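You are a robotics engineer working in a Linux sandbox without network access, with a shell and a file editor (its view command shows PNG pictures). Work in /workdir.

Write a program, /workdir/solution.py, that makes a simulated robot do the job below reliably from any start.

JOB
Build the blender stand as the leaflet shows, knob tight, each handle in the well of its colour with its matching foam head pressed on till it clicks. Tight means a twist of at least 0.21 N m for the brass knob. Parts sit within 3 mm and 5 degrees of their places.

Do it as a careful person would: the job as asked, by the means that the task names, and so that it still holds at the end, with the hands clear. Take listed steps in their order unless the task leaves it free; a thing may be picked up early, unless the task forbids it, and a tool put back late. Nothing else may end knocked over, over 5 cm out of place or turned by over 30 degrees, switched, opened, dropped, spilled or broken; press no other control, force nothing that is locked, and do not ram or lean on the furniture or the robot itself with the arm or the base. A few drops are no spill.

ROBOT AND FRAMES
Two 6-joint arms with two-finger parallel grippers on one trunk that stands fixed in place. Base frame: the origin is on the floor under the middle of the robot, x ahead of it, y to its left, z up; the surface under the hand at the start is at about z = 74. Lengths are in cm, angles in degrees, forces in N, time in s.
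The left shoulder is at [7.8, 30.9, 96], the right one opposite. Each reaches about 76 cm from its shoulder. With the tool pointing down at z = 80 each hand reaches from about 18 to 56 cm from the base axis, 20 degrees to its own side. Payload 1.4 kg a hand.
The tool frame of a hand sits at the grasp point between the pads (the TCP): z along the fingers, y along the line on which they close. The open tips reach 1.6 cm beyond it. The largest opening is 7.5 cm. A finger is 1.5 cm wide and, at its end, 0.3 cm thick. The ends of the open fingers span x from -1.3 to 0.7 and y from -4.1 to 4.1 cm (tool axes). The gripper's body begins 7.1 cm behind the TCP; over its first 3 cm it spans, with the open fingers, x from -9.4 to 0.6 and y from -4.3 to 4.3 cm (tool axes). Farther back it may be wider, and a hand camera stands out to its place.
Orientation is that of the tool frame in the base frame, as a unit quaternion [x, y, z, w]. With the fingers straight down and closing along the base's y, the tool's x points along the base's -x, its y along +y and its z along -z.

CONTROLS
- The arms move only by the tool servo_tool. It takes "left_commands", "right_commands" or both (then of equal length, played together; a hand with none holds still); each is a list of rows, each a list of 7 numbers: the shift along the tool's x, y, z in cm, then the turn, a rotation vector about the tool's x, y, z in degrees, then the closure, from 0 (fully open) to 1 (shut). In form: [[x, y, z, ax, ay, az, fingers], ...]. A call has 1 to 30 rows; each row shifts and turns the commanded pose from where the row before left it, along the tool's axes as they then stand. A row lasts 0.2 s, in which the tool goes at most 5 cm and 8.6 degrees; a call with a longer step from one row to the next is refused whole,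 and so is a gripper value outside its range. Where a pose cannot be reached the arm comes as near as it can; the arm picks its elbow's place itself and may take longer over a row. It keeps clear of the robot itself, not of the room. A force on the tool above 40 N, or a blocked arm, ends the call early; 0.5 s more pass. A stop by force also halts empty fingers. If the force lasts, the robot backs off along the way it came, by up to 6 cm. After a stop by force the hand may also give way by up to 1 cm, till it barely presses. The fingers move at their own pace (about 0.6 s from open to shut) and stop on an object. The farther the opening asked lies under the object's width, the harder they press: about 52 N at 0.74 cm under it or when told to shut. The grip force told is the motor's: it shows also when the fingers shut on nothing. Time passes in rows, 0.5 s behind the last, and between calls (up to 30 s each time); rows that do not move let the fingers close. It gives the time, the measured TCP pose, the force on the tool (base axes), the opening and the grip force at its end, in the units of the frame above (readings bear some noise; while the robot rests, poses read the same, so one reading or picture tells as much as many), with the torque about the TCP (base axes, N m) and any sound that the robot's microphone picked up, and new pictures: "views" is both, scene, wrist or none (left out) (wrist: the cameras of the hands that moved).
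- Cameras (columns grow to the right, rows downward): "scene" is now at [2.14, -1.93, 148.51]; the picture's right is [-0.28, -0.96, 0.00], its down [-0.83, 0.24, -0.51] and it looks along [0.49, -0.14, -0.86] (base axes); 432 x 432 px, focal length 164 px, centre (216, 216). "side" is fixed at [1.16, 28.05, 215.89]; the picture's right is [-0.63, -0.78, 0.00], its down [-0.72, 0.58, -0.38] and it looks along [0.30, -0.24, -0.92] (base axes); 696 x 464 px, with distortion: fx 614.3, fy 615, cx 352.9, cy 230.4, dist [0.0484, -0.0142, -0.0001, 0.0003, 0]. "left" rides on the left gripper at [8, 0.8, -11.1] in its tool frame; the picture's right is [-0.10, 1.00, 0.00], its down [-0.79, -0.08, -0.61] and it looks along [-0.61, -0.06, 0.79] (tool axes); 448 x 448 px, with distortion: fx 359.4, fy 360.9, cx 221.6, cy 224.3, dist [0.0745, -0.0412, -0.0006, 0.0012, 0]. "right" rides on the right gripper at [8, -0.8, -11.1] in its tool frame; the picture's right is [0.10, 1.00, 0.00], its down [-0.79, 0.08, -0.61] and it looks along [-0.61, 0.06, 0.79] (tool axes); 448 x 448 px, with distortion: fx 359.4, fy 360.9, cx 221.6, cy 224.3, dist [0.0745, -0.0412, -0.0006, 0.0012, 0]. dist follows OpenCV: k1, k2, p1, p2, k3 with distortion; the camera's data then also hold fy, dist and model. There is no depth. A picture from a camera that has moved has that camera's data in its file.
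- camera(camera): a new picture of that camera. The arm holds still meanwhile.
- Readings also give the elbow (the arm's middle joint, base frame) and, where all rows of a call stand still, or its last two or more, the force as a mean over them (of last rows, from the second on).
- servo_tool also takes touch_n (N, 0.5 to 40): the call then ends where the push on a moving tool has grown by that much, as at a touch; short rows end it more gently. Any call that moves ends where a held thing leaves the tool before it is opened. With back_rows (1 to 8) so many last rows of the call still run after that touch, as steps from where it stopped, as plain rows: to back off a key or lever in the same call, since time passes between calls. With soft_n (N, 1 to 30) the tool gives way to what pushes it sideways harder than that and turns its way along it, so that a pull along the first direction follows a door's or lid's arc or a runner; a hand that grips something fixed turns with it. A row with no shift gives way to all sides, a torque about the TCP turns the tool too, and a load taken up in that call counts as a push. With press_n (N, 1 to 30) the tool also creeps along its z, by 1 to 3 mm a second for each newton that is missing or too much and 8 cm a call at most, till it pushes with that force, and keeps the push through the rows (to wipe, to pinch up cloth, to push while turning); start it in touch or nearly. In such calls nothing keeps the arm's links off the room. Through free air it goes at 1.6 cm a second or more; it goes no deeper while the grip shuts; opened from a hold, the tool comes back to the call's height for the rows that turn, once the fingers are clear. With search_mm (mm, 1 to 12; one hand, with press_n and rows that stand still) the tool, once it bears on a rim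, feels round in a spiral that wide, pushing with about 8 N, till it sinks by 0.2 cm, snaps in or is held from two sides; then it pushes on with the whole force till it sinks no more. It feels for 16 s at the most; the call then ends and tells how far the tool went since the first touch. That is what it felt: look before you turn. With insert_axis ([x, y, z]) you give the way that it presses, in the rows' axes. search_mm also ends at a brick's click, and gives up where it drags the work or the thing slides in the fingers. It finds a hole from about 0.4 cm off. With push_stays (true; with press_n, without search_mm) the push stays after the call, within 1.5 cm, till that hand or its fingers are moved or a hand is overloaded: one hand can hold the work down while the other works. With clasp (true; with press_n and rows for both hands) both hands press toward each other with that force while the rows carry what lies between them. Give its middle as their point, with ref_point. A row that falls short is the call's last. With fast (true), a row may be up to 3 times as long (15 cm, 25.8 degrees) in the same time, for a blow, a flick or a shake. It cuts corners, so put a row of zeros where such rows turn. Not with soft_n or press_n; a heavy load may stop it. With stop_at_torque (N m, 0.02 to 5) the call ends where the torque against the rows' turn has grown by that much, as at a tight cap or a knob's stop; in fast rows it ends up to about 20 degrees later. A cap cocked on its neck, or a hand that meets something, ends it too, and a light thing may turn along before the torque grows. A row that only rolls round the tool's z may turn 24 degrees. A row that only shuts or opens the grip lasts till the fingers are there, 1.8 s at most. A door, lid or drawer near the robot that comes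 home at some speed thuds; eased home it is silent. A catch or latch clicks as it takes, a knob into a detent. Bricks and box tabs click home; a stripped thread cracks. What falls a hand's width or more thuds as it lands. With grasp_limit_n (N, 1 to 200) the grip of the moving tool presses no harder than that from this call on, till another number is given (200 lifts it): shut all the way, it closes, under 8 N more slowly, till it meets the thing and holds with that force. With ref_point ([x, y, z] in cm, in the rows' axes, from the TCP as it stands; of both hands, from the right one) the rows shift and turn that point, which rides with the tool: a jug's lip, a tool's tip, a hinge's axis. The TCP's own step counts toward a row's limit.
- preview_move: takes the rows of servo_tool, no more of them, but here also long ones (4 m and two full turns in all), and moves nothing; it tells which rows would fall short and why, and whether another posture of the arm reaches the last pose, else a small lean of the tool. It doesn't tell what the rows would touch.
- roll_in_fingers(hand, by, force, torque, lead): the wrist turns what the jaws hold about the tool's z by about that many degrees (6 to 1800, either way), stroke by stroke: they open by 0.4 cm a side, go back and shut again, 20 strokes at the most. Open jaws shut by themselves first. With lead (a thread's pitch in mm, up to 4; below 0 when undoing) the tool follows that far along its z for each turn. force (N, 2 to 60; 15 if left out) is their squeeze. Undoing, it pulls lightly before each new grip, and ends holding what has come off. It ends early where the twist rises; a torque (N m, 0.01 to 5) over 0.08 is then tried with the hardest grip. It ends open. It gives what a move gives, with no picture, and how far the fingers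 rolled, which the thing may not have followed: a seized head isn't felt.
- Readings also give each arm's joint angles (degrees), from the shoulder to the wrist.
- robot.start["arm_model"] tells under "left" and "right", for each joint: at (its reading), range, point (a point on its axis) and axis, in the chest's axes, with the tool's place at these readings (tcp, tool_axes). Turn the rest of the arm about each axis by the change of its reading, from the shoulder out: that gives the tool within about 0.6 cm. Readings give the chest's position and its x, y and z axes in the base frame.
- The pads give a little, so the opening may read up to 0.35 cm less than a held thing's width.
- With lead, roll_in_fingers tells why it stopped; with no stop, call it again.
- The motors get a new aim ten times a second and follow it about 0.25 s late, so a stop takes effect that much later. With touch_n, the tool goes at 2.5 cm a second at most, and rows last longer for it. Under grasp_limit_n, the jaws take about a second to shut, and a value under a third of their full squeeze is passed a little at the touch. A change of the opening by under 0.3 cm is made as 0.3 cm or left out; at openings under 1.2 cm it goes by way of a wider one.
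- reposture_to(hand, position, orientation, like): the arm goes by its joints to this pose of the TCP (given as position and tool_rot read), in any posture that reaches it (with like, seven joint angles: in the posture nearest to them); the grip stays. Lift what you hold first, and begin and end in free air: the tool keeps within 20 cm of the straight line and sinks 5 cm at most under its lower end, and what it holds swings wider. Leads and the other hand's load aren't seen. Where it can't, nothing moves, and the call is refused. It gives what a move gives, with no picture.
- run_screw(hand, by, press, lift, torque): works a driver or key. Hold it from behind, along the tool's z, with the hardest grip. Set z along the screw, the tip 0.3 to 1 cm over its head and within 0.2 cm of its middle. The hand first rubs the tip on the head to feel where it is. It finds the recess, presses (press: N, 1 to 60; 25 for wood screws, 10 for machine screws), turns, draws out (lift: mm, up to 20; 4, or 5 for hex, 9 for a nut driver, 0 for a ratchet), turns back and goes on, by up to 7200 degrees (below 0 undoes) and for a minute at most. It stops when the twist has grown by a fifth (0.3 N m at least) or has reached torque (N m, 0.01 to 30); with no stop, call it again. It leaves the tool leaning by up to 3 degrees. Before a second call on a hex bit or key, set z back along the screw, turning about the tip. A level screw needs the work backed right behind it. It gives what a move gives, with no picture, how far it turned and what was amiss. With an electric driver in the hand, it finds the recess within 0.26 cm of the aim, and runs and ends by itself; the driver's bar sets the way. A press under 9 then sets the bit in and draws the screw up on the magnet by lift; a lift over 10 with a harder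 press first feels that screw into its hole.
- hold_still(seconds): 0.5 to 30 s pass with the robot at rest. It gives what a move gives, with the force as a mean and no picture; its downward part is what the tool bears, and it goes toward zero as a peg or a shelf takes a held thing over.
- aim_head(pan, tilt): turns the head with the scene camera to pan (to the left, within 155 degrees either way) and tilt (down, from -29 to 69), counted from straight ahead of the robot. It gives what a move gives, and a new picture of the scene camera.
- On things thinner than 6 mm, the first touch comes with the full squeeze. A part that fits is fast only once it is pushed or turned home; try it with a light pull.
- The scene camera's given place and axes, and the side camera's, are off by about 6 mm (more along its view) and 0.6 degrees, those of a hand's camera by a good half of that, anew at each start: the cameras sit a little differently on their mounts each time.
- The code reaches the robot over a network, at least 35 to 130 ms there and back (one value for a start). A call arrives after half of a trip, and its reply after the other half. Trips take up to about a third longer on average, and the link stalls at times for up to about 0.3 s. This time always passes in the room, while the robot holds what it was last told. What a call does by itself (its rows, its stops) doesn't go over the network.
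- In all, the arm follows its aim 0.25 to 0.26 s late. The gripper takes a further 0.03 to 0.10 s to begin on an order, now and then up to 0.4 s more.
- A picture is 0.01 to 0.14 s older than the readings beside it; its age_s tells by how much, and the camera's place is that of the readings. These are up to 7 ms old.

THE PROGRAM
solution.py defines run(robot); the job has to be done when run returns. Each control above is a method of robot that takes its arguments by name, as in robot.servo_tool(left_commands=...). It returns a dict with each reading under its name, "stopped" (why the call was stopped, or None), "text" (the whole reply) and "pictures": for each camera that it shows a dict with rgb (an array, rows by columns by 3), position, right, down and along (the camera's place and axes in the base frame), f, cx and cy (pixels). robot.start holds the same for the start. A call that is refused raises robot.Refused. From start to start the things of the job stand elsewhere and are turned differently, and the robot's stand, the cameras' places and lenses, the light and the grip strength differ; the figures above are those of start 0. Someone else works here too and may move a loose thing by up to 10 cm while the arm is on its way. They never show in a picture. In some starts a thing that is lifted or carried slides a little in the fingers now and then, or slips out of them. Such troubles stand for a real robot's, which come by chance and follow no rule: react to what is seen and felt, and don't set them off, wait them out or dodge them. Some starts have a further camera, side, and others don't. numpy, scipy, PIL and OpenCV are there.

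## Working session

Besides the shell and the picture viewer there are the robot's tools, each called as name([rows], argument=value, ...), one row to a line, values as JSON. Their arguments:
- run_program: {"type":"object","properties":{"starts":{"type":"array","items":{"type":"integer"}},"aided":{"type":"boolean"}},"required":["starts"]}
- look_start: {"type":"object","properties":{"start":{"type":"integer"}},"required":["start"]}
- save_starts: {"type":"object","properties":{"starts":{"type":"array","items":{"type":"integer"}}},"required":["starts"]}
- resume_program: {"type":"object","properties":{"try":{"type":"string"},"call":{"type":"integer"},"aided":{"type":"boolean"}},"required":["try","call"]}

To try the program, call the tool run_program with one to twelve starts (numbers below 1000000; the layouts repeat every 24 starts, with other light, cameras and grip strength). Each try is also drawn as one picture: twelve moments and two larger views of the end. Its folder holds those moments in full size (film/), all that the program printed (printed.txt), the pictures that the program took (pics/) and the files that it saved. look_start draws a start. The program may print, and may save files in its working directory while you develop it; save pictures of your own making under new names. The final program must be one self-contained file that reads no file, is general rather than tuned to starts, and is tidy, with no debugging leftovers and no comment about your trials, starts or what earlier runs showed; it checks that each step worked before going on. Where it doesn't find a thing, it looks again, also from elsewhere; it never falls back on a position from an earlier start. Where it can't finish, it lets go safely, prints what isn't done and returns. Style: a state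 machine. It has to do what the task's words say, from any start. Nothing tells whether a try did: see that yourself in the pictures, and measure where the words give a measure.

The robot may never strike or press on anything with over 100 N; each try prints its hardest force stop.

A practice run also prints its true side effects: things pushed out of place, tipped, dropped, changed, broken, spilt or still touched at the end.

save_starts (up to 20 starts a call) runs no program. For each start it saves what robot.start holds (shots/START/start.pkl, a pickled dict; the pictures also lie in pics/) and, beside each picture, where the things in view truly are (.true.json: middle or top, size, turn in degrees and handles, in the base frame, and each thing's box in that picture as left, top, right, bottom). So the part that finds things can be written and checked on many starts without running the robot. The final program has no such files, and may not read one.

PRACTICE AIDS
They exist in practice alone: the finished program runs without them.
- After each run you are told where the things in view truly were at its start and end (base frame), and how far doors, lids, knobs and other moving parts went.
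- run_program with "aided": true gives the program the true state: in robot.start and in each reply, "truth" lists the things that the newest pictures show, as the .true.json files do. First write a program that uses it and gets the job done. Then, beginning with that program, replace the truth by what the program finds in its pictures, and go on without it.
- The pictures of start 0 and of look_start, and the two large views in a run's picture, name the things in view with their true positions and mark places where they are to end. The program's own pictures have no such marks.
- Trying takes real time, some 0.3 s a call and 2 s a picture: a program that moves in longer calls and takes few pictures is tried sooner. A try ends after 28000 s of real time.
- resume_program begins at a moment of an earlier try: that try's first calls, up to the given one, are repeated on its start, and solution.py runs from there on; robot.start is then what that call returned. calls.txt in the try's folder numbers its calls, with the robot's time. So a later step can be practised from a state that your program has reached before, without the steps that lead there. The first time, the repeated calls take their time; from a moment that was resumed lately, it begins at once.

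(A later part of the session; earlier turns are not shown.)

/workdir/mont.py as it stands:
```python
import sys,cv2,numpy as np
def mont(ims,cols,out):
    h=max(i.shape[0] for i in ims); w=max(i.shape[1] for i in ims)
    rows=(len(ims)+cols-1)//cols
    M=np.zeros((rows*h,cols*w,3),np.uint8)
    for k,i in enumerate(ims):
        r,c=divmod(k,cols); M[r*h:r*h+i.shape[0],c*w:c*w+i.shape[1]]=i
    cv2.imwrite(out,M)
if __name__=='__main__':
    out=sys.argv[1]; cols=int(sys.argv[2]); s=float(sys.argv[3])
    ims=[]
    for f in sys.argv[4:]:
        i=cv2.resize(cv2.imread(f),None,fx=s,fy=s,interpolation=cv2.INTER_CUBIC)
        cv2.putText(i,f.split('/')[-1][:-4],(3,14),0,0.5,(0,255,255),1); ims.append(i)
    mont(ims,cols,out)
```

```bash
cd /workdir && cat src/i_plan.py src/g_measure.py
```

```text
# ---------------------------------------------------------------------------------------------- planning

TRAVEL_HEIGHT = 85.5  # above everything that stands loose on the table
SIGHT_ANGLE = 19.0  # from the tool's axis to the middle of what its camera sees past the fingers
GRID_STEP = 5
GRID = np.arange(-180.0, 180.0, GRID_STEP)
GRIPS = pose(rotation=attitude(GRID[None], GRID[:, None])) @ pose(-PAD)  # by tilt and yaw, about the pads' point
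PICK_ROOM, RELEASE_ROOM, PICK_RISE = 1.8, 0.9, 5.0
RAKE = 4.5  # how far a part that is out of reach is drawn nearer
DETOUR = 6.0  # the cost of setting a part down and taking it anew
Pick = namedtuple("Pick", "cost arm pose grip opening")  # pose is the part's, grip the tool's in the part's frame


def excess(value, scale):
    return (np.maximum(value, 0) / scale) ** 2


def hidden(hiders, point, eyes, grow=0.3):
    """From which of some places a point is hidden."""
    return np.any([shape.hides(place, point, eyes, grow) for shape, place in hiders] + [np.zeros(len(eyes), bool)], 0)


class Planner:
    """Chooses grips, viewpoints and ways that keep clear of what is on the table."""

    def __init__(self, rig, bench):
        self.rig, self.bench = rig, bench

    def room(self, arm, angles, skip=()):
        """The room that an arm has at each of some joint angles, and the height of its lowest point."""
        other = self.rig.other(arm)
        centres, radii = arm.body(angles)
        room = np.minimum(self.bench.clearance(centres, radii, skip), arm.own_room(angles, arm.balls()))
        for theirs, sizes in map(other.body, [other.angles, *other.claims]):
            apart = cdist(centres.reshape(-1, 3), theirs).reshape(len(centres), len(radii), -1) - radii[:, None] - sizes
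            apart -= np.where((radii[:, None] == LINK) & (sizes == LINK), 4, 1.5)
            room = np.minimum(room, apart.min((1, 2)))
        return room, (centres[..., 2] - radii).min(1)

    def exits(self, arm, tool):
        """Straight ways from a pose up into free air, each with its cost."""
        home, out = -arm.outward(tool[:3, 3]), []
        least = min(1.0, arm.kinematics.solve(tool)[1] - 0.3)
        for rise, back in itertools.product((0, 3, 6, 9, 13, 17), (0, 4, 10)):
            angles, margin = arm.line(tool, shifted(tool, rise * Z + back * home))
            if margin > min(least, -0.6):
                room, lowest = self.room(arm, angles)
                if room.min() > min(room[0] - 0.2, 1.0) and room[-1] > 1.2:
                    cost = rise + 1.5 * back + 4 * max(TRAVEL_HEIGHT - lowest[-1], 0) + 15 * (margin < least)
                    out.append((cost, angles, lowest[-1]))
        return out

    def departures(self, arm):
        """The same from where an arm is. If it is hemmed in, it goes straight up as far as it can."""
        lines = [arm.line(arm.tool, shifted(arm.tool, rise * Z)) for rise in (12, 9, 6, 3, 1)]
        angles = max(lines, key=lambda line: min(line[1], -0.6))[0]
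        return self.exits(arm, arm.tool) or [(0, angles, self.room(arm, angles)[1][-1])]

    def route(self, arm, goal):
        """Three stretches of joint angles to a pose: up, across and down."""
        pairs = sorted(itertools.product(self.departures(arm), self.exits(arm, goal)),
                       key=lambda pair: pair[0][0] + pair[1][0])
        high = arm.kinematics.solve(pose([34, 18 * SIDE[arm.hand], 102], attitude(-15 * SIDE[arm.hand], 25)))[0]
        for via in ([], [high]):
            for (_, up, first), (_, down, last) in pairs[:10] + pairs[10::6]:
                across = arm.spread([up[-1], *via, down[-1]], 1.5, 4)
                room, lowest = self.room(arm, across)
                if room.min() > min(room[0] - 0.1, 1.2) and lowest.min() > min(first, last, TRAVEL_HEIGHT) - 0.7:
                    return up, across, down[::-1]
        raise Trouble(f"no free way for the {arm.hand} arm")

    def viewpoints(self, arm, point, distance, slope, yaw_cost=lambda yaws: 0, hiders=(), also=()):
        """Tool poses from which an arm's camera sees a point, the best first, each with its cost.

        The slope is that of the line of sight from straight down. Points named by also had better be unhidden too.
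        """
        yaws, slopes, distances = (a.ravel() for a in np.meshgrid(
            np.arange(-150.0, 151, 7.5), np.arange(0.0, 81, 5), distance + np.array([-3, 0, 3, 6, 10, 15, 22])))
        rotations = attitude(yaws, slopes - SIGHT_ANGLE)
        reach = arm.mount[:3, 3] + distances[:, None] * (about(Y, -SIGHT_ANGLE) @ Z)
        tools = pose(point - (rotations @ reach[..., None])[..., 0], rotations)
        angles, margins = arm.kinematics.solve(tools)
        costs = (((slopes - slope) / 12) ** 2 + ((distances - distance) / 5) ** 2 + yaw_cost(yaws)
                 + excess(12 - margins, 8) + (angles[:, 4] / 70) ** 2 + (angles[:, 5] / 90) ** 2)
        order = np.flatnonzero(margins > 3)
        order, out = order[np.argsort(costs[order])], []
        for first in range(0, len(order), 120):
            batch = order[first:first + 120]
            room, lowest = self.room(arm, angles[batch])
            eyes = (tools[batch] @ arm.mount)[:, :3, 3]
            extra = 10 * hidden(hiders, point, eyes) + sum(2 * hidden(hiders, spot, eyes) for spot in also)
            out += [(cost, tools[i]) for i, cost, ok in
                    zip(batch, costs[batch] + extra, (room > 2.2) & (lowest > TRAVEL_HEIGHT - 3)) if ok]
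            if out and min(cost for cost, _ in out) < costs[batch[-1]]:
                break
        return sorted(out, key=lambda option: option[0])

    def hold_costs(self, arm, tools, opening, rise, skip):
        """What it costs to come down by rise into each of some tool poses; infinite where it can't be done."""
        angles, margins = arm.kinematics.solve(tools)
        margins = np.minimum(margins, arm.kinematics.solve(shifted(tools, rise * Z))[1])
        costs, ok = np.full(margins.shape, np.inf), (margins > 1) & (tools[..., 2, 2] < 0.05)
        if ok.any():
            balls = hand_balls(opening)
            room = self.bench.clearance(apply(tools[ok], balls[:, :3]), balls[:, 3], skip)
            room = np.minimum(room, arm.own_room(angles[ok], balls) - 1)
            tilts = np.degrees(np.arccos(-tools[ok][:, 2, 2].clip(-1, 1)))
            costs[ok] = np.where(room > 0, excess(0.9 - room, 0.35) + excess(14 - margins[ok], 7)
                                 + excess(abs(tilts - 22) - 8, 25) + (angles[ok][:, 4] / 45) ** 2
                                 + (angles[ok][:, 5] / 75) ** 2, np.inf)
        return costs

    def pick_costs(self, arm, part, tools, skip):
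        """The same for tool poses that take a part, which the hand's camera had better see before."""
        costs = self.hold_costs(arm, tools, part.width + PICK_ROOM, PICK_RISE, skip)
        ok = costs < 4 * DETOUR
        if ok.any():
            eyes = (tools[ok] @ arm.mount)[:, :3, 3] + PICK_RISE * Z
            costs[ok] += 2.5 * hidden(self.bench.hiders((*skip, "post")), apply(part.pose, part.grip * Z), eyes, 0.5)
        return costs

    def seat_costs(self, arm, part, tools):
        """The same for tool poses that hold a part in its seat, whose mouth the hand's camera had better see."""
        drops, skip = part.drop(tools[..., 2, 2]), (part.name, *part.mates)
        costs = excess(drops, 1.5) + self.hold_costs(arm, shifted(tools, drops[..., None] * Z), part.width + RELEASE_ROOM,
                                                     part.entry + 1, skip)
        ok = costs < 3 * DETOUR
        if part.kind in ("handle", "head") and ok.any():
            mouth, eyes = self.bench.seat(part)[:3, 3] + part.entry * Z, (tools[ok] @ arm.mount)[:, :3, 3] + part.entry * Z
            near = [(other.shape, other.pose) for other in self.bench.parts.values()
                    if other.seated and other.name not in (*skip, "disc", "spacer")]
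            slopes = np.degrees(np.arccos(unit(eyes - mouth)[:, 2]))
            costs[ok] += 1.5 * hidden(near, mouth, eyes, 0.6) + excess(50 - slopes, 8) * (part.kind == "head")
        return costs

    def seat_table(self, arm, part):
        """The cost of seating a part for each grip on it."""
        table = self.seat_costs(arm, part, self.bench.seat(part) @ pose(part.grip * Z) @ GRIPS)
        if part.square:
            return np.tile(table.reshape(len(GRID), 4, -1).min(1), 4)
        return table.min(1, keepdims=True) + 0 * GRID

    def free_spots(self, part):
        """Some free places on the mat in easy reach."""
        points = self.bench.level(MAT_TOP + 0.5)[::3, ::3].reshape(-1, 3)
        points = points[self.bench.within_mat(points) > part.radius + 1.5]
        rooms = self.bench.clearance(points[:, None], np.zeros(1), (part.name,), False)
        spots = []
        for middle in ([33, 0], [33, 17], [33, -17]):
            costs = np.linalg.norm(points[:, :2] - middle, axis=1) + 3 * np.maximum(part.radius + 5 - rooms, 0)
            for _ in range(3):
                for spot in spots:
                    costs[np.linalg.norm(points - spot, axis=1) < 4.5] = np.inf
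                costs[rooms < part.radius + 1] = np.inf
                if np.isfinite(costs.min()):
                    spots.append(points[costs.argmin()])
        return [np.r_[spot[:2], MAT_TOP] for spot in spots]

    def detours(self, part):
        """For each arm the ways to set a part down, as (spot, slope of its axis, costs by grip tilt and yaw)."""
        arms, out = self.rig.arms, {arm: [] for arm in self.rig.arms}
        onward = {arm: self.seat_table(arm, part).min(1) for arm in arms}
        spots = self.free_spots(part)
        standing, lying = (DETOUR + 4, DETOUR + 1) if part.kind == "handle" else (DETOUR, 2 * DETOUR)

        def tables(spot, height):
            return {arm: self.hold_costs(arm, pose(spot + height * Z) @ GRIPS, part.width + PICK_ROOM, PICK_RISE,
                                         (part.name,)) for arm in arms}

        def sloped(table, slope):
            return np.roll(table, slope // GRID_STEP, 0)

        for spot in spots:
            table = tables(spot, part.grip)
            after = standing + min((table[arm].min(1) + onward[arm]).min() for arm in arms)
            for arm, lean in itertools.product(arms, range(-part.lean, part.lean + 1, GRID_STEP)):
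                out[arm].append((spot, lean, sloped(table[arm], lean) + after + (lean / 10) ** 2))
        if part.name == "disc":
            return out
        onward = {arm: np.min([onward[arm]] + [costs.min(1) for _, _, costs in out[arm]], 0) for arm in arms}
        for spot in spots[::2]:
            table = tables(spot, part.radius)
            after = lying + np.min([np.roll((sloped(table[arm], slope) + onward[arm][:, None]).min(0), half)
                                    for arm in arms for slope, half in ((90, 0), (-90, len(GRID) // 2))], 0)
            for arm, slope in itertools.product(arms, (80, 90, 100, -80, -90, -100)):
                out[arm].append((spot, slope, sloped(table[arm], slope) + np.roll(after, (slope < 0) * len(GRID) // 2)
                                 + (abs(slope) != 90)))
        return out

    def pick(self, part, aside=False):
        """The best way to take a part, or None: so that it can be seated at once, or else set down for a better grip."""
        grips = pose(part.grip * Z) @ GRIPS
        skip = (part.name, *part.mates) if self.bench.over_seat(part, part.pose) else (part.name,)
        costs = [(arm, stance, self.pick_costs(arm, part, stance @ grips, skip))
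                 for arm in self.rig.arms for stance in part.stances()]

        def best(onward):
            totals = [(table + onward[arm], arm, stance) for arm, stance, table in costs]
            return min((Pick(total.min(), arm, stance, grips.reshape(-1, 4, 4)[total.argmin()], part.width + PICK_ROOM)
                        for total, arm, stance in totals), key=lambda choice: choice.cost)

        choice = best({arm: self.seat_table(arm, part) if part.keyed and not aside else np.inf for arm in self.rig.arms})
        if choice.cost > DETOUR + 3:
            onward = {arm: np.min([np.full(len(GRID), np.inf)] + [table.min(1) for _, _, table in ways], 0)[:, None]
                      for arm, ways in self.detours(part).items()}
            choice = min(choice, best(onward), key=lambda option: option.cost)
        return choice if np.isfinite(choice.cost) else None

    def rake(self, part):
        """The best way to lay shut fingertips just behind the top of a part and draw it nearer, or None."""
        options = []
        for arm in self.rig.arms:
            outward = arm.outward(part.middle)
            tip = np.r_[part.middle[:2], part.pose[2, 3] + part.depth(-part.pose[:3, 2])] + 0.7 * outward
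            yaws, tilts, rolls = (a.ravel() for a in np.meshgrid(
                heading(outward) + np.arange(-30, 31, 10), np.arange(30, 71, 5), np.arange(-90, 91, 15)))
            tools = pose(tip, attitude(yaws, tilts) @ about(Z, rolls)) @ pose(-FINGERTIP)
            costs = sum(self.hold_costs(arm, shifted(tools, -back * outward - 0.5 * Z), 0, PICK_RISE, (part.name,))
                        for back in (0, RAKE / 2, RAKE))
            options.append(Pick(costs.min(), arm, part.pose, inverse(part.pose) @ tools[costs.argmin()], 0))
        choice = min(options, key=lambda option: option.cost)
        return choice if np.isfinite(choice.cost) else None

    def pick_if(self, part, changes):
        """The best way to take a part if some others had other poses."""
        poses = {other: other.pose for other in changes}
        try:
            for other, place in changes.items():
                other.pose = place
            return self.pick(part)
        finally:
            for other, place in poses.items():
                other.pose = place

    def blocker(self, part):
        """The loose part that has to be moved before another can be taken, or None."""
        options = []
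        for other in self.bench.parts.values():
            if other is not part and other.pose is not None and not other.seated:
                freed = np.linalg.norm(other.middle - part.middle) < 16 and self.pick_if(part, {other: None})
                taken = freed and self.pick(other, True)
                if taken:
                    options.append((freed.cost + taken.cost, other))
        return min(options, key=lambda option: option[0])[1] if options else None

    def shut_in(self, part):
        """Whether the growing stand will be so much in the way of a part that it is better moved now."""
        if part.pose is None or self.bench.local(part.middle)[0] < 0:
            return False
        others = [other for other in self.bench.parts.values() if other is not part]
        later = self.pick_if(part, {other: self.bench.seat(other) for other in others if other.step <= part.step})
        if later and later.cost < DETOUR + 3:
            return False
        now = self.pick(part, True)
        if now is None:
            return later is None and self.pick_if(part, dict.fromkeys(others)) is None
        return later is None or later.cost > now.cost + 3

    def put(self, arm, aside=False):
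        """Where to take the part in a hand: its pose there, and whether that is its seat."""
        part, held = arm.load
        places = self.bench.seat(part) @ pose(rotation=about(Z, GRID[::90 // GRID_STEP] if part.square else GRID))
        costs = self.seat_costs(arm, part, places @ inverse(held))
        best = costs.min() if part.keyed and not aside else np.inf, places[costs.argmin()], True
        if best[0] > DETOUR + 2:
            tilt = math.degrees(math.atan2(-held[0, 2], -held[2, 2]))
            row = round((tilt + 180) / GRID_STEP) % len(GRID)
            spin = about(Z, -heading(held[1, :3]) + 90)
            for spot, slope, table in self.detours(part)[arm]:
                if table[row].min() < best[0]:
                    rotation = about(Z, GRID[table[row].argmin()]) @ about(Y, slope) @ spin
                    foot = spot - rotation[:, 2] * [1, 1, 0] * part.grip + part.depth(rotation[:, 2]) * Z
                    best = table[row].min(), pose(foot, rotation), False
        if not np.isfinite(best[0]):
            raise Trouble(f"no way to put the {part.name} down")
        return best[1:]


# ---------------------------------------------------------------------------------------------- measuring

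UNANCHORED = 4.0  # pixels that a picture may be off if only the arm's joints tell where it was taken


def sights_of(bench, views, part):
    return [(view, view.hands + bench.hiders((part.name,))) for view in views]


def darkness(view, place, radii, height, order):
    """The pattern of dark spots that repeats so often round an axis: its phase is order times their angle."""
    points = np.array([ring(radius, height, 96) for radius in radii])
    pixels = view.project(apply(place, points))
    shown = sample(view.free, pixels) > 0.99
    values = sample(view.mask("bright"), pixels)
    values = (values[shown].mean() - values) * shown if shown.any() else 0 * values
    return (values * np.exp(1j * order * np.arctan2(points[..., 1], points[..., 0]))).mean()


def keyed(part, place, views):
    """An upright part's pose spun so that its x axis is square to its bore."""
    def pattern(radii, height, order):
        return sum(darkness(view, on_bore(view, part, place)[0], radii, height, order) * view.pose[2, 2] ** 4 for view in views)

    spin = math.degrees(np.angle(-pattern((0.56, 0.6, 0.64), part.height, 4))) / 4
    if part.name == "disc":
        spin += wrap(math.degrees(np.angle(pattern((6.0, 6.2, 6.4), 0.6, 8))) / 8 - spin, 45)
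    return place @ pose(rotation=about(Z, spin))


def measure(bench, views, part, rough):
    """Fits a loose part to close pictures from its rough pose."""
    sights, shape, place = sights_of(bench, views, part), part.outline, rough
    for spans in ((8, 5, 3), (3, 2)):
        pivot = nudged(place, np.r_[part.height / 2 * Z, 0, 0, 0])
        place = (found := fit(sights, shape, place, pivot, [0.4, 0.4, 0.4, 12, 12, 0.01], spans, 1.0)).pose
    if part.reversible and place[2, 2] < 0:
        place = place @ pose(part.height * Z, about(X, 180))
    floor = bench.floor(place[:3, 3])
    if slope_of(place) < (2 if part.name == "disc" else 9) and abs(place[2, 3] - floor) < 0.35:
        upright = pose(np.r_[apply(place, part.height / 2 * Z)[:2], floor])
        standing = fit(sights, shape, upright, upright, [0.3, 0.3, 0.03, 0.05, 0.05, 0.01], (3, 2), 1.0)
        if standing.count > 0.9 * found.count:
            place, found = standing.pose, standing
    if part.square and slope_of(place) < 25:
        place = keyed(part, place, views)
        place = fit(sights, part.shape, place, place, [0.05, 0.05, 0.03, 0.1, 0.1, 4], (2.5, 2), 1.0).pose
    return found._replace(pose=place)


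def stand_in(bench, views, extra):
    """The sights of the stand in some pictures, and its shape: the plate and what sits on the post."""
    stand, others = PLATE + POST, list(extra)
    for part in bench.parts.values():
        if part.seated and part.square:
            stand += part.shape.placed(inverse(bench.plate) @ part.pose)
        elif part.pose is not None:
            others.append((part.shape, part.pose))
    return [(view, view.hands + others) for view in views], stand


def follow_stand(bench, views, extra):
    """Notes it if some pictures show that the stand has slid or turned."""
    def seen_near(plate):
        sights, stand = stand_in(bench, views, extra)
        return refit(sights, stand, plate, plate, [0.5, 0.5, 0.01, 0.01, 0.01, 3], 2.5)

    for _ in range(3):
        found = seen_near(bench.plate)
        if found.share < 0.55:
            spots = [spot_plate(view, bench.plate[:2, 3] - 12, bench.plate[:2, 3] + 12) for view in views]
            others = [seen_near(plate) for plate, score in spots if score > 2]
            log("  stand sought", found.share, found.count, [score for _, score in spots], [[f.share, f.count, step_to(bench.plate, f.pose)] for f in others])  # dev
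            found = max([found] + [other for other in others if other.share > 0.55], key=lambda option: option.count)
        step = step_to(bench.plate, found.pose) * [1, 1, 0, 0, 0, 1]
        if found.share < 0.45 or found.spread[5, 5] > 0.4 ** 2 or np.hypot(*step[:2]) < 0.3 and abs(step[5]) < 1:
            return
        log("  stand moved", step, found.share, found.count)  # dev
        bench.move_stand(nudged(bench.plate, step))


def anchor(sight, shape, place, target):
    """Mends a camera's pose so that a shape is seen where it is; gives the pixels that it may still be off."""
    found = refit([sight], shape, place, pose(target), [0.2, 0.2, 0.2, 0.4, 0.4, 0.5])
    if found.share < 0.35 or found.count < 15:
        return UNANCHORED
    sight[0].pose = place @ inverse(found.pose) @ sight[0].pose
    return 0.1


def measure_held(bench, arm, views, sigma, slack=0.05):
    """Notes how a part lies in a hand; sigma is along the tool's axes, at the pads."""
    part, held = arm.load
    sights, pads = sights_of(bench, views, part), arm.tool @ pose(PAD)
    found = refit(sights, part.known_shape, arm.tool @ held, pads, sigma, slack)
    if found.share < 0.68:
        x, z, tilt = (a.ravel() for a in np.meshgrid(np.arange(-1.6, 1.7, 0.4), np.arange(-1.6, 1.7, 0.4), np.arange(-40, 41, 8)))
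        slid = pads @ pose(np.c_[x, 0 * x, z], about(Y, tilt)) @ pose(-PAD) @ held
        scores = likeness(views, part, slid[:, :3, 3], slid[:, :3, 2]) - 0.03 * np.hypot(np.hypot(x, z), tilt / 20)
        for start in slid[np.argsort(-scores)[:2]]:
            other = fit(sights, part.known_shape, start, pads, [0.3, 0.15, 0.3, 2, 8, 2], (10, 6, 3, 2), slack)
            log("  slid?", step_to(arm.tool @ held, other.pose), other.share, other.count, "was", found.share, found.count)  # dev
            if other.share > 0.6 and other.count > 1.15 * found.count:
                found = other
    if found.share < 0.4:
        show("held", views, part.shape, found.pose)  # dev
        raise Trouble(f"the {part.name} isn't in the hand as it should be")
    arm.load = Load(part, inverse(arm.tool) @ found.pose)
    return found


def confirm(bench, views, slack, part):
    """Whether anchored pictures show a part in its seat."""
    loose = 0.15 if part.kind in ("handle", "head") else 0.03
    found = refit(sights_of(bench, views, part), part.shape, part.pose, pose(apply(part.pose, part.grip * Z)),
                  [loose, loose, 0.3, 10 * loose, 10 * loose, 2], slack)
    miss = apply(found.pose, part.height / 2 * Z) - apply(bench.seat(part), part.height / 2 * Z)
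    log("check", part.name, miss, "slope", slope_of(found.pose), "yaw", wrap(heading(found.pose[:3, 0]) - heading(bench.plate[:3, 0]), 90), "share", found.share, found.count, "sz", found.spread[2, 2] ** 0.5, slack)  # dev
    show("check", views, part.shape, found.pose)  # dev
    if found.share < 0.45 or found.spread[2, 2] > 0.08 ** 2:
        return False
    if abs(miss[2]) > 0.28 or np.hypot(*miss[:2]) > 0.4 or slope_of(found.pose) > 5:
        return False
    part.pose = found.pose if part.kind in ("disc", "handle", "head") else part.pose
    return True
```

```bash
cd /workdir && cat src/e_parts.py src/f_bench.py src/d_hand.py
```

```text
# ---------------------------------------------------------------------------------------------- the parts

STEPS = ("spacer", "disc", "sleeve", "knob", "handle", "head")
WELL_RING, WELL_DEPTH, POST_TOP, STUD_TOP, COLLAR_TOP, PIN_TOP = 6.2, 0.45, 9.85, 10.95, 7.8, 8.45


def well(colour):
    return about(Z, 45 * COLOURS.index(colour)) @ X * WELL_RING


def petal(colour):
    """The edge of a well's coloured field, where it is clear of the plate's rim."""
    edge = math.degrees(math.asin(0.3 / 1.74))
    inner, outer = np.linspace(90 + edge, 270 - edge, 8), np.array([-90 - edge, -78, -56, 56, 78, 90 + edge])
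    outward = about(Z, np.r_[inner, outer, 90 + edge, -90 - edge]) @ X
    points = (np.r_[[WELL_RING] * 8, [7.94] * 6, 7.07, 7.07][:, None] * X
              + np.r_[[1.2] * 8, [1.5] * 6, 1.35, 1.35][:, None] * outward)
    spin = about(Z, heading(well(colour)))
    return Curve(points @ spin.T, outward @ spin.T, Z, colour, 0.9)


def bore(height, facing):
    """The mouth of a square bore."""
    outward = np.repeat(ring(-1.0, 0.0, 4), 6, 0)
    along = np.tile(np.linspace(-0.38, 0.38, 6), 4)[:, None] * np.cross(Z, outward)
    return Curve(height * Z - 0.52 * outward + along, outward, facing * Z, "bright", 0.9)


def handle_shape(colour):
    return Shape([lathed([(0.55, 0), (0.68, 0.15), (0.68, 5.5)], colour),
                  lathed([(0.68, 5.5), (1.26, 6.3), (1.26, 7.68), (1.16, COLLAR_TOP)], colour),
                  lathed([(0.36, COLLAR_TOP), (0.36, PIN_TOP - 0.33), (0.27, PIN_TOP - 0.12), (0.08, PIN_TOP)], "trim", 12)],
                 sheen=0.35)


def head_shape(colour):
    dome = [(1.4, 0.5), (1.4, 0.95), (1.31, 1.35), (1.1, 1.73), (0.78, 2.04), (0.38, 2.24), (0.01, 2.3)]
    return Shape([lathed(dome, colour, 24), lathed([(1.44, 0), (1.44, 0.55)], "trim")],
                 [circle(1.43, 0.55, colour, 48), circle(1.38, 0, colour, 32, facing=-1),
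                  circle(0.42, 0, "bright", 16, hole=True, facing=-1)])


PLATE = Shape([lathed([(9.5, -1.8), (9.5, 0)])],
              [petal(c) for c in COLOURS] + [circle(0.75, 0, c, 10, well(c), hole=True) for c in COLOURS]
              + [circle(9.5, 0, "bright", 80)])
FIELDS = {c: Shape([Piece(np.vstack([petal(c).points, petal(c).points - 0.1 * Z, unit(well(c)) * 9.5]))]) for c in COLOURS}
POST = Shape([Piece([(x * half, y * half, z) for half, z in ((0.5, 0), (0.5, POST_TOP - 0.35), (0.35, POST_TOP))
                     for x in (-1, 1) for y in (-1, 1)], "white"),
              lathed([(0.25, POST_TOP), (0.25, STUD_TOP)], "white", 12)])
SPACER = Shape([lathed([(1.4, 0), (1.4, 3.4)], "wood")], [bore(3.4, 1), bore(0, -1)])
SLEEVE = Shape([lathed([(1.1, 0), (1.1, 4.0)], "white")], [bore(4.0, 1), bore(0, -1)])
KNOB = Shape([lathed([(1.48, 0.4), (1.48, 1.55), (1.2, 2.0)], "shining brass"), lathed([(1.0, 0), (1.0, 0.4)])],
             [circle(1.2, 2.0, "shining brass", 48, contrast=0)], sheen=0.5)
DISC = Shape([lathed([(7.5, 0), (7.5, 0.6)], "wood", 72), lathed([(1.6, 0.6), (1.6, 2.4)], "wood")],
             [bore(2.4, 1)] + [circle(0.75, 0.6, "bright", 14, well(c), hole=True) for c in COLOURS])


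def petals_seen(view, plate):
    """The camera's pose mended so that the coloured fields near the plate's rough pose fall on the plate."""
    spots, pixels = [], []
    for colour in COLOURS:
        spot = apply(plate, unit(well(colour)) * 7.65)
        guess = view.project(spot)
        size = np.linalg.norm(view.project(spot + view.pose[:3, 0]) - guess)
        _, _, stats, middles = cv2.connectedComponentsWithStats((view.mask(colour) > 127).astype(np.uint8))
        misses = np.linalg.norm(middles[1:] - guess, axis=1) + 1e3 * (stats[1:, 4] < size ** 2)
        if len(misses) and misses.min() < 2 * size:
            spots.append(unit(well(colour)) * 7.65)
            pixels.append(middles[1 + misses.argmin()])
    if len(spots) < 4:
        return plate

    def misses(step):
        return np.r_[(view.project(apply(nudged(plate, step), spots)) - pixels).ravel() / 2, step / [2, 2, 2, 4, 4, 6]]

    return nudged(plate, least_squares(misses, np.zeros(6), loss="cauchy").x)


class Part:
    """A loose part, round about its z axis.

    Its profile runs from the middle of its foot to that of its top: radius, height, and whether the stretch up to
    there is of its material. It is taken at the height grip, and may be set down by lean from upright. Its seat is
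    given in the plate's frame; from entry above that it may touch its mates, the things it goes onto.
    """

    def __init__(self, name, material, shape, profile, grip, lean, seat, entry, mates, square=False):
        self.name, self.material, self.shape, self.profile = name, material, shape, np.array(profile, float)
        self.grip, self.lean, self.seat, self.entry, self.mates, self.square = grip, lean, seat, entry, mates, square
        self.kind = name.split()[-1]
        self.step = STEPS.index(self.kind)
        self.radius, self.height = self.profile[:, :2].max(0)
        self.width = 2 * self.radius_at(grip)
        self.pose, self.last_seen, self.keyed = None, None, not square
        self.seated = self.fast = False  # seen in its seat; screwed or snapped on, so that it must not be lifted
        stations = []
        for low, high in zip(self.profile, self.profile[1:]):
            side = (high - low)[:2]
            count = math.ceil(np.linalg.norm(side) / max(1.3, self.radius / 2))
            for share in (np.arange(count) + 0.5) / count:
                r, z = low[:2] + side * share
                stations.append((r, z, *unit([side[1], -side[0]]), r * np.linalg.norm(side) / count, high[2]))
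        self.stations = np.array(stations)

    @property
    def middle(self):
        return apply(self.pose, self.height / 2 * Z)

    @property
    def outline(self):
        """Its shape without what depends on its spin."""
        return Shape(self.shape.pieces) if self.square else self.shape

    @property
    def known_shape(self):
        return self.shape if self.keyed else self.outline

    @property
    def reversible(self):
        return self.name in ("spacer", "sleeve")

    def lose(self):
        """It is no longer where it was."""
        if self.pose is not None:
            self.pose, self.last_seen = None, self.middle

    def fills(self, gap):
        """Whether fingers that are shut to a gap may be holding it."""
        return self.width - (1.5 if self.kind == "head" else 0.8) < gap < self.width + 0.4

    def radius_at(self, height):
        return np.interp(height, self.profile[1:-1, 1], self.profile[1:-1, 0])

    def depth(self, axes):
        """How far its lowest point lies under the middle of its foot when its axis points that way."""
        rise = np.asarray(axes)[..., 2:]
        return (self.profile[:, 0] * np.sqrt(np.maximum(1 - rise ** 2, 0)) - self.profile[:, 1] * rise).max(-1)

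    def stances(self):
        """Its pose, and the same end for end if that makes no odds."""
        return [self.pose] + [self.pose @ pose(self.height * Z, about(X, 180))] * self.reversible

    def drop(self, dip):
        """How far above its seat the post's tip stops a hand whose fingers dip so much (their z in the base frame)."""
        above = STUD_TOP + 0.5 - self.seat[2] - self.grip - (PAD_TO_RAIL / np.maximum(-dip, 0.1))
        return np.maximum(above, 0) * self.square

    def balls(self, place):
        """Balls (x, y, z, radius) that cover it."""
        if self.name == "disc":
            balls = np.insert(np.vstack([ring(6.5, 0.3, 24), ring(4, 0.3, 12), [[0, 0, 1]]]), 3, 1.2, axis=1)
        else:
            heights = np.linspace(0.7, self.height - 0.7, math.ceil(self.height))
            balls = np.c_[heights[:, None] * Z, self.radius_at(heights)]
        return np.c_[apply(place, balls[:, :3]), balls[:, 3]]


def tube(radius, height):
    return [(0, 0, 0), (0.58, 0, 0), (radius, 0, 1), (radius, height, 1), (0.58, height, 1), (0, height, 0)]


def all_parts():
    """The loose parts, in the leaflet's order."""
    disc = [(0, 0, 1), (7.5, 0, 1), (7.5, 0.6, 1), (1.6, 0.601, 1), (1.6, 2.4, 1), (0, 2.4, 1)]
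    knob = [(0, 0, 1), (1.48, 0, 1), (1.48, 1.95, 1), (0, 1.95, 1)]
    handle = [(0, 0, 1), (0.68, 0, 1), (0.68, 5.5, 1), (1.25, 6.3, 1), (1.25, 7.8, 1), (0.4, 7.8, 1), (0, PIN_TOP, 0)]
    head = [(0, 0, 0), (0.45, 0, 0), (1.44, 0, 1), (1.42, 0.55, 0), (1.38, 1.1, 1), (1.1, 1.73, 1), (0.55, 2.18, 1), (0, 2.3, 1)]
    parts = [Part("spacer", "wood", SPACER, tube(1.4, 3.4), 2.3, 15, 0 * Z, STUD_TOP, ("post",), True),
             Part("disc", "wood", DISC, disc, 1.85, 0, 3.4 * Z, STUD_TOP - 3.4, ("post",), True),
             Part("sleeve", "white", SLEEVE, tube(1.1, 4.0), 2.6, 10, 5.8 * Z, STUD_TOP - 5.8, ("post",), True),
             Part("knob", "brass", KNOB, knob, 1.1, 25, 9.8 * Z, STUD_TOP - 9.8, ("post", "sleeve"))]
    parts += [Part(f"{c} handle", c, handle_shape(c), handle, 6.9, 0, well(c) - WELL_DEPTH * Z, 4 + WELL_DEPTH, ())
              for c in COLOURS]
    parts += [Part(f"{c} head", c, head_shape(c), head, 0.9, 25, well(c) + (COLLAR_TOP - WELL_DEPTH) * Z,
                   PIN_TOP - COLLAR_TOP, (f"{c} handle",)) for c in COLOURS]
    return {part.name: part for part in parts}


# ---------------------------------------------------------------------------------------------- the bench

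MAP_LOW, MAP_HIGH, MAP_STEP = np.array([-30.0, -56.0]), np.array([30.0, 56.0]), 0.4
RACK_TOP, CLOTH_TOP, UNKNOWN_TOP = 77.0, 79.0, 86.0
BAR_FRONT, BAR_TOP = 16.5, 85.5  # the robot's own front bar
BAR = Shape([block((0, -45, TABLE_TOP), (BAR_FRONT, 45, BAR_TOP))])


def layers(views, points, kind):
    """A mask at some points as each picture has it, and whether that picture shows them."""
    pixels = [view.project(points) for view in views]
    return (np.array([sample(view.mask(kind), p) for view, p in zip(views, pixels)]),
            np.array([sample(view.free, p) > 0.99 for view, p in zip(views, pixels)]))


def agreed(views, points, kind):
    values, shown = layers(views, points, kind)
    return (values * shown).sum(0) / (shown.sum(0) + 0.2)


class Bench:
    """What stands on the table. Its maps lie in the frame in which the plate was first seen."""

    def __init__(self, plate):
        self.frame, self.plate, self.parts = plate, plate, all_parts()
        self.mat = np.array([[-22.0, -34.0], [12.0, 34.0]])
        self.leaflet = plate @ pose([13, 0, TABLE_TOP - PLATE_TOP], about(Y, 28))
        self.clutter, self.racks = [(UNKNOWN_TOP, np.zeros(self.level(0).shape[:2]))], []

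    def seat(self, part):
        return self.plate @ pose(part.seat)

    def move_stand(self, plate):
        """The plate has slid on the mat, with all that is on it."""
        for part in self.parts.values():
            if part.pose is not None and self.over_seat(part, part.pose):
                part.pose = plate @ inverse(self.plate) @ part.pose
        self.plate = plate

    def level(self, height):
        return apply(self.frame, level_grid(MAP_LOW, MAP_HIGH, height - self.frame[2, 3], MAP_STEP))

    def local(self, points):
        return apply(inverse(self.frame), points)

    def within_mat(self, points):
        """How far inside the mat's edge points lie."""
        p = self.local(points)[..., :2]
        return np.minimum(p - self.mat[0], self.mat[1] - p).min(-1)

    def floor(self, points, reach=0.0):
        """The height of what is under some points, or within a reach of them: the stand, the mat or the table."""
        out = np.linalg.norm(np.asarray(points)[..., :2] - self.plate[:2, 3], axis=-1) - reach
        return np.select([(out < 7.5) & self.parts["disc"].seated, out < 9.5, self.within_mat(points) > -reach],
                         [DISC_TOP, PLATE_TOP, MAT_TOP], TABLE_TOP)

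    def over_seat(self, part, place):
        """Whether a part at a pose stands in or on its seat, though maybe not all the way down."""
        miss = apply(inverse(self.seat(part)), apply(place, part.height / 2 * Z))
        return np.hypot(*miss[:2]) < 0.7 and slope_of(place) < 15 and miss[2] > 0

    def find_mat(self, views):
        light = ramp(agreed(views, self.level(MAT_TOP), "bright"), 0.3, 0.55)
        middle = np.rint(-MAP_LOW / MAP_STEP).astype(int)
        self.mat = np.zeros((2, 2))
        for axis, band in enumerate((light[:, middle[1] - 65:middle[1] + 65].T, light[middle[0] - 40:middle[0] + 25])):
            rise = np.convolve(np.median(band, 0), [1, 1, 0, -1, -1], "same")[3:-3]
            places = MAP_LOW[axis] + MAP_STEP * (np.arange(len(rise)) + 3)
            self.mat[:, axis] = places[(rise * (places < -10.5)).argmin()], places[(rise * (places > 10.5)).argmax()]

    def find_leaflet(self, views):
        """The leaning sheet behind the mat is the plane on which the pictures agree about its drawings."""
        across, up = np.meshgrid(np.arange(-36, 36, 0.4), np.arange(1, 17, 0.4))
        sheet = np.stack([0 * up, across, up], -1)

        def place(x):
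            return self.frame @ pose([x[0], 0, TABLE_TOP - self.frame[2, 3]], about(Z, x[2]) @ about(Y, x[1]))

        def discord(x):
            values, shown = layers(views, apply(place(x), sheet[:, 50:-50]), "drawing")
            mean = (values * shown).sum(0) / np.maximum(shown.sum(0), 1)
            return ((values - mean) ** 2 * shown).sum() / max((values ** 2 * shown).sum(), 1e-6)

        x = min(([self.mat[1, 0] + gap, 28, yaw] for gap in range(1, 12) for yaw in (-8, 0, 8)), key=discord)
        x = minimize(discord, x, method="Nelder-Mead",
                     options={"initial_simplex": x + np.r_[np.zeros((1, 3)), np.diag([0.6, 3, 3])], "xatol": 0.1}).x
        drawn = (agreed(views, apply(place(x), sheet), "drawing") > 0.4).sum(0)
        spread = np.cumsum(drawn) / max(drawn.sum(), 1)
        ends = across[0, np.searchsorted(spread, [0.03, 0.97]).clip(0, len(spread) - 1)]
        self.leaflet = place(x) @ pose(ends.mean() * Y)

    def find_clutter(self, views):
        """The racks and the cloth: wide patches of wood or colour that belong to no part."""
        self.clutter, self.racks = [], []
        for top, level, kind, gaps, size in ((RACK_TOP, RACK_TOP - 0.3, "wood", 7, (3, 21)),
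                                             (CLOTH_TOP, 76.5, "drawing", 3, (13, 13))):
            points = self.level(level)
            taken = (agreed(views, points, kind) > 0.6) & (np.linalg.norm(self.local(points)[..., :2], axis=-1) > 10.5)
            taken &= (self.within_mat(points) > 0) == (kind == "wood")
            taken &= (self.local(points)[..., 0] > self.mat[0, 0]) & (self.to_leaflet(points) > 1)
            for x, y, radius, _ in self.columns():
                taken &= np.hypot(points[..., 0] - x, points[..., 1] - y) > radius + 0.8
            taken = cv2.morphologyEx(taken.astype(np.uint8), cv2.MORPH_CLOSE, np.ones((gaps, gaps), np.uint8))
            taken = cv2.morphologyEx(taken, cv2.MORPH_OPEN, np.ones(size, np.uint8))
            self.clutter.append((top, cv2.distanceTransform(1 - taken, cv2.DIST_L2, 5) * MAP_STEP - 0.4))
            for contour in cv2.findContours(taken, cv2.RETR_EXTERNAL, cv2.CHAIN_APPROX_SIMPLE)[0] if kind == "wood" else ():
                corners = cv2.boxPoints(cv2.minAreaRect(contour))[:, ::-1] * MAP_STEP + MAP_LOW
                solid = [(x, y, z - PLATE_TOP) for x, y in corners for z in (MAT_TOP, RACK_TOP)]
                self.racks.append((Shape([Piece(solid)]), self.frame))

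    def oddness(self, view):
        """How much each pixel is colourless, and yet unlike the mat or the table that should be seen there."""
        pixels = np.indices(view.size[::-1] // 4)[::-1].reshape(2, -1).T * 4 + 1.5
        inward = self.within_mat(view.on_level(pixels, MAT_TOP)).reshape(view.size[::-1] // 4)
        inward = cv2.resize(inward, view.free.shape[::-1])
        _, saturation, raw = view.hsv()
        value = cv2.morphologyEx(raw, cv2.MORPH_CLOSE, np.ones((3, 3), np.uint8))
        odd = np.zeros_like(value)
        for region in (inward > 0.4, inward < -0.8):
            region = region & (view.free > 0)
            if region.any():
                usual = cv2.medianBlur(np.where(region, value, np.median(value[region])).clip(1, 255).astype(np.uint8), 51)
                odd += region * ramp(abs(np.log((value + 50) / (usual + 50.0))), 0.05, 0.25)
        return as_bytes(odd * ramp(saturation * raw, 35, 20))

    def to_leaflet(self, points):
        p = apply(inverse(self.leaflet), points)
        outside = np.stack([-p[..., 0], abs(p[..., 1]) - 22, p[..., 2] - 31], -1)
        return np.linalg.norm(np.maximum(outside, 0), axis=-1) + np.minimum(outside.max(-1), 0)

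    def allow_for(self, part):
        """A part may lean on the leaflet, but can't lie within it."""
        self.leaflet = self.leaflet @ pose(np.clip(part.width / 2 - self.to_leaflet(part.middle), 0, 2) * X)

    def columns(self, skip=()):
        """Upright columns (x, y, radius, top) that cover the stand and the parts."""
        x, y, z = self.plate[:3, 3]
        out = [(x, y, 9.5, z)] + [(x, y, 0.7, z + 9.9), (x, y, 0.3, z + 11)] * ("post" not in skip)
        for part in self.parts.values():
            if part.pose is None or part.name in skip:
                continue
            slope = math.sqrt(max(1 - part.pose[2, 2] ** 2, 0))
            if part.name == "disc":
                rings = [(7.5, 0.6), (1.6, 2.4)]
            elif slope * part.height < 0.7:
                rings = [(part.radius, part.height if part.pose[2, 2] > 0 else 0)]
            else:
                rings = [(part.radius_at(h), h) for h in np.linspace(0.4, part.height - 0.6, math.ceil(part.height))]
            for radius, height in rings:
                x, y, z = apply(part.pose, height * Z)
                out.append((x, y, radius, z + radius * slope))
        return np.array(out)

    def clearance(self, centres, radii, skip=(), floor=True):
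        """For each set of balls the least room they have from everything on the table, seen from above."""
        room = self.to_leaflet(centres)
        if floor:
            height = centres[..., 2] - np.where(self.within_mat(centres) > -0.5, MAT_TOP, TABLE_TOP)
            room = np.minimum(room, height + np.maximum(radii / 2, 0.5))
        cells = np.clip((self.local(centres)[..., :2] - MAP_LOW) / MAP_STEP + 0.5, 0, (MAP_HIGH - MAP_LOW) / MAP_STEP - 1)
        things = [(field[cells[..., 0].astype(int), cells[..., 1].astype(int)], top) for top, field in self.clutter]
        low, high = centres.reshape(-1, 3).min(0) - 7, centres.reshape(-1, 3).max(0) + 7
        things += [(np.hypot(centres[..., 0] - x, centres[..., 1] - y) - radius, top)
                   for x, y, radius, top in self.columns(skip)
                   if top > low[2] and low[0] - radius < x < high[0] + radius and low[1] - radius < y < high[1] + radius]
        for aside, top in things:
            room = np.minimum(room, from_edge(aside, centres[..., 2] - top))
        return (room - radii).min(-1)

    def hiders(self, skip=()):
        return [(POST, self.plate)] * ("post" not in skip) + [(PLATE, self.plate), (BAR, pose())] + self.racks + [
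            (part.shape, part.pose) for part in self.parts.values() if part.pose is not None and part.name not in skip]


# ---------------------------------------------------------------------------------------------- the hand

OPEN = 7.5
PAD, FINGERTIP = 1.1 * Z, 1.6 * Z  # parts are held by the first of these points
PAD_TO_RAIL = 6.7
FINGER_SECTIONS = ((1.6, -0.55, 0.3), (-1.05, -2.9, 1.0), (-3.2, -4.9, 1.9), (-4.7, -9.8, 3.0), (-6.0, -9.8, 3.0))
FINGERS = {side: Shape([Piece([(x, side * y, z) for z, heel, thick in sections for x in (heel, 0.65) for y in (0, thick)])
                        for sections in (FINGER_SECTIONS[:3], FINGER_SECTIONS[2:])]) for side in (1, -1)}
RAIL = Shape([block((-9.4, -4.5, -8.0), (0.65, 4.5, -5.6))])
BACK_OF_HAND = Shape([block((-7.4, -3, -20), (-1.4, 3, -8)), block((-1.4, -1, -12.3), (7.5, 1, -11.1)),
                      block((7, -2, -13.3), (10.1, 2, -10.3))])
FINGER_BALLS = np.array([(x, y, z, r) for z, y, r, xs in (
    (1.4, 0.2, 0.25, (-0.4, 0.45)), (0.3, 0.35, 0.38, (-1.4, -0.5, 0.3)), (-1.0, 0.55, 0.55, (-2.4, -1.2, 0.1)),
    (-2.6, 0.95, 0.9, (-3.7, -2.0, -0.3)), (-4.8, 1.5, 1.35, (-8.6, -6.6, -4.6, -2.6, -0.6))) for x in xs])
HAND_BALLS = np.array([(x, y, -7.0, 1.3) for x in (-8.4, -5.8, -3.2, -0.6) for y in (-3.3, -1.1, 1.1, 3.3)]
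                      + [(-4.4, 0, z, 3.1) for z in (-11, -14.5, -18)] + [(x, 0, -11.7, 1.2) for x in (0, 2, 4, 6)]
                      + [(8.55, y, -11.8, 2.2) for y in (-0.85, 0.85)])


def hand_shapes(tool, gap, whole=True):
    """The shapes of a hand with their poses; its own camera sees only the front part."""
    fingers = [(shape, tool @ pose(side * gap / 2 * Y)) for side, shape in FINGERS.items()]
    return fingers + [(RAIL, tool)] + [(BACK_OF_HAND, tool)] * whole


def hand_balls(gap):
    """Balls (x, y, z, radius) that fill the hand, in its tool frame."""
    finger = FINGER_BALLS + [0, gap / 2, 0, 0]
    return np.vstack([finger, finger * [1, -1, 1, 1], HAND_BALLS])
```

```bash
cd /workdir && ls; ls tries 2>/dev/null | tail -30; cat lg.sh
```

```text
build.py
dev
dhov.pkl
k16.pkl
k17.pkl
lg.sh
mont.py
pics
runs
shots
solution.py
src
src016
src017
src019
start0
sv
up.py
v
#!/bin/bash
# lg.sh RUN first last [all]
awk -v a=$2 -v b=$3 '$1>=a && $1<=b' runs/$1/log.txt | grep -v "TEXT None \[stops so far[^]]*\]$" | if [ -z "$4" ]; then grep -v "^ *[0-9]* *to \|-- \|^ *[0-9]* found"; else cat; fi | cut -c1-${W:-190}
```

```bash
cd /workdir && ls runs | tail -14; W=230 ./lg.sh $(ls runs | grep '019.*49' | head -1) 945 975 all
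```

```text
017_start6
018_start3
019_start48
019_start49
019_start50
019_start51
019_start52
019_start58
019_start59
019_start60
019_start62
019_start64
019_start65
019_start70
 945    press 8 [0.11 0.05 -0.02 0.03 -0.46 0.11] F [3.35 1.39 8.15] gap 2.59 rise 0.11
 946    TEXT None [heard: snap]
 946    press 12 [-0.04 0.09 -0.22 -0.12 -0.05 0.23] F [-1.72 -1.07 8.64] gap 2.59 rise -0.08
 947 -- release teal head
 949 -- check teal head
 950 check teal head [-0.08 0.05 -0.09] slope 1.71 yaw 9.76 share 0.75 92 sz 0.01 [0.10 0.10]
 950 -- choose teal head
 950 -- locate blue head
 955 inspect blue head [33.75 -4.01 74.81] slope 28.42 yaw -1.16 share 0.80 113 like 0.85 [26.49 28.42 26.96 31.36 45.71 131.95 160.30] [1.63 1.65 1.62 1.60 1.62 1.11 1.12]
 955 -- plan blue head
 955 -- approach blue head
 955 pick left cost 2.49 angles [-47.64 39.40 103.37 27.41 22.31 101.58] tilt 24.27
 960 hover [0.31 0.19 0.11] share 0.72 58
 960 -- descend blue head
 964 -- grasp blue head
 966 grasp: miss [-0.01 -0.03 0.05 0.00 -0.29 0.07] gap 2.51 of 2.79 force [0.24 1.24 5.96] moved [-0.18 0.05 0.00 -0.25 -0.92 -0.04] sag [-0.10 0.01 -0.11 0.18 0.38 0.06]
 967    TEXT stopped in row 2 (left hand): the force on the tool passed its limit at 40 N (the readings are from after the stop); the commanded pose is now the measured one [stopped in row 2 (left hand): the force on the tool pass
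 967 PRINT Trouble: the left arm was stopped (stopped in row 2 (left hand): the force on the tool passed its limit at 40 N (the readings are from after the stop); the commanded pose is now the measured one).
 967 -- recover blue head
 967 -- open_up blue head
 969 -- choose blue head
 969 -- locate blue head
 973   stand moved [0.14 -0.36 -0.00 0.00 0.00 0.52] 0.86 54
 973 check blue handle [-0.04 0.00 -0.10] slope 0.41 yaw -10.06 share 0.91 32 sz 0.08 [0.10]
```

```bash
cd /workdir && W=900 ./lg.sh 019_start49 966 967 all | head -5; W=230 ./lg.sh 019_start49 973 1000 all; ls runs/019_start49; sed -n '964,970p' runs/019_start49/calls.txt | cut -c1-400; cat dev/pic.py | head -30
```

```text
 966 grasp: miss [-0.01 -0.03 0.05 0.00 -0.29 0.07] gap 2.51 of 2.79 force [0.24 1.24 5.96] moved [-0.18 0.05 0.00 -0.25 -0.92 -0.04] sag [-0.10 0.01 -0.11 0.18 0.38 0.06]
 967    TEXT stopped in row 2 (left hand): the force on the tool passed its limit at 40 N (the readings are from after the stop); the commanded pose is now the measured one [stopped in row 2 (left hand): the force on the tool passed its limit at 40 N (the readings are from after the stop); the commanded pose is now the measured one]
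 967 PRINT Trouble: the left arm was stopped (stopped in row 2 (left hand): the force on the tool passed its limit at 40 N (the readings are from after the stop); the commanded pose is now the measured one).
 967 -- recover blue head
 967 -- open_up blue head
 973   stand moved [0.14 -0.36 -0.00 0.00 0.00 0.52] 0.86 54
 973 check blue handle [-0.04 0.00 -0.10] slope 0.41 yaw -10.06 share 0.91 32 sz 0.08 [0.10]
 979 seek 0.87 [33.28 -5.06 74.46] 0.00
 983 inspect blue head [33.42 -5.02 74.71] slope 25.59 yaw 0.79 share 0.77 108 like 0.85 [25.59 31.57 26.51 39.14 48.30 129.82 159.35] [1.62 1.60 1.61 1.56 1.62 1.13 1.14]
 983 -- plan blue head
 983 -- approach blue head
 983 pick left cost 3.61 angles [-45.87 39.81 104.78 24.04 29.27 103.47] tilt 31.22
 988 hover [0.26 0.22 0.07] share 0.74 63
 988 -- descend blue head
 992 -- grasp blue head
 994 grasp: miss [0.07 -0.07 -0.07 0.08 0.24 -0.10] gap 2.62 of 2.79 force [-0.77 0.47 2.35] moved [0.04 0.00 -0.02 -0.03 -0.00 0.14] sag [0.11 -0.18 0.22 0.05 0.27 0.16]
 995 -- heft blue head
 996 held [-0.11 -0.08 -0.18 -0.00 4.90 -0.16] share 0.75 43 gap 2.62
 996 -- carry blue head
 996 put True [60.39 -1.82 83.95] slope 0.00 angles [-30.53 59.05 51.04 28.60 0.53 5.21] tilt 41.32
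 998 -- align blue head
 998 observer 59.95 [-27.30 -11.31 5.21]
1000    to 2.25 [0.14 0.02 -0.28 0.28 -0.26 0.00] F [6.13 -2.88 0.81] T [0.04 0.10 -0.05] rise 1.97
calls.txt
film
film.png
log.pkl
log.txt
pics
printed.txt
solution.py
964 1756.8 s servo_tool
965 1757.9 s servo_tool
966 1759.5 s servo_tool
967 1760.4 s servo_tool
968 1761.2 s reposture_to
969 1762.9 s servo_tool
970 1769.6 s servo_tool
import sys,glob,pickle,os,cv2; sys.path.insert(0,'/workdir')
from mont import mont
# pic.py RUN call[:cam] ... -> v/show.png (whole pictures)
run='/workdir/runs/'+sys.argv[1]; L=pickle.load(open(run+'/log.pkl','rb'))
num=dict(zip([i for i,l in enumerate(L) if l[2]['pictures']],sorted({int(os.path.basename(f).split('_')[0]) for f in glob.glob(run+'/pics/*.png')})))
ims=[]
for a in sys.argv[2:]:
    i=int(a.split(':')[0]); i=max(k for k in num if k<=i)
    for c in L[i][2]['pictures']:
        if ':' in a and c[0]!=a.split(':')[1][0]: continue
        im=cv2.resize(cv2.imread('%s/pics/%03d_%s.png'%(run,num[i],c)),(448,448)); im=(255*(im/255.)**0.7).astype('uint8'); cv2.putText(im,'%d %s'%(i,c),(3,16),0,.6,(0,0,255),2); ims.append(im)
mont(ims,min(3,len(ims)),'/workdir/v/show.png')
```

```bash
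cd /workdir && python dev/pic.py 019_start49 953 955 960 981 983 988; cat runs/019_start49/printed.txt | tail -20 | cut -c1-300
```

```text
(no output)
```

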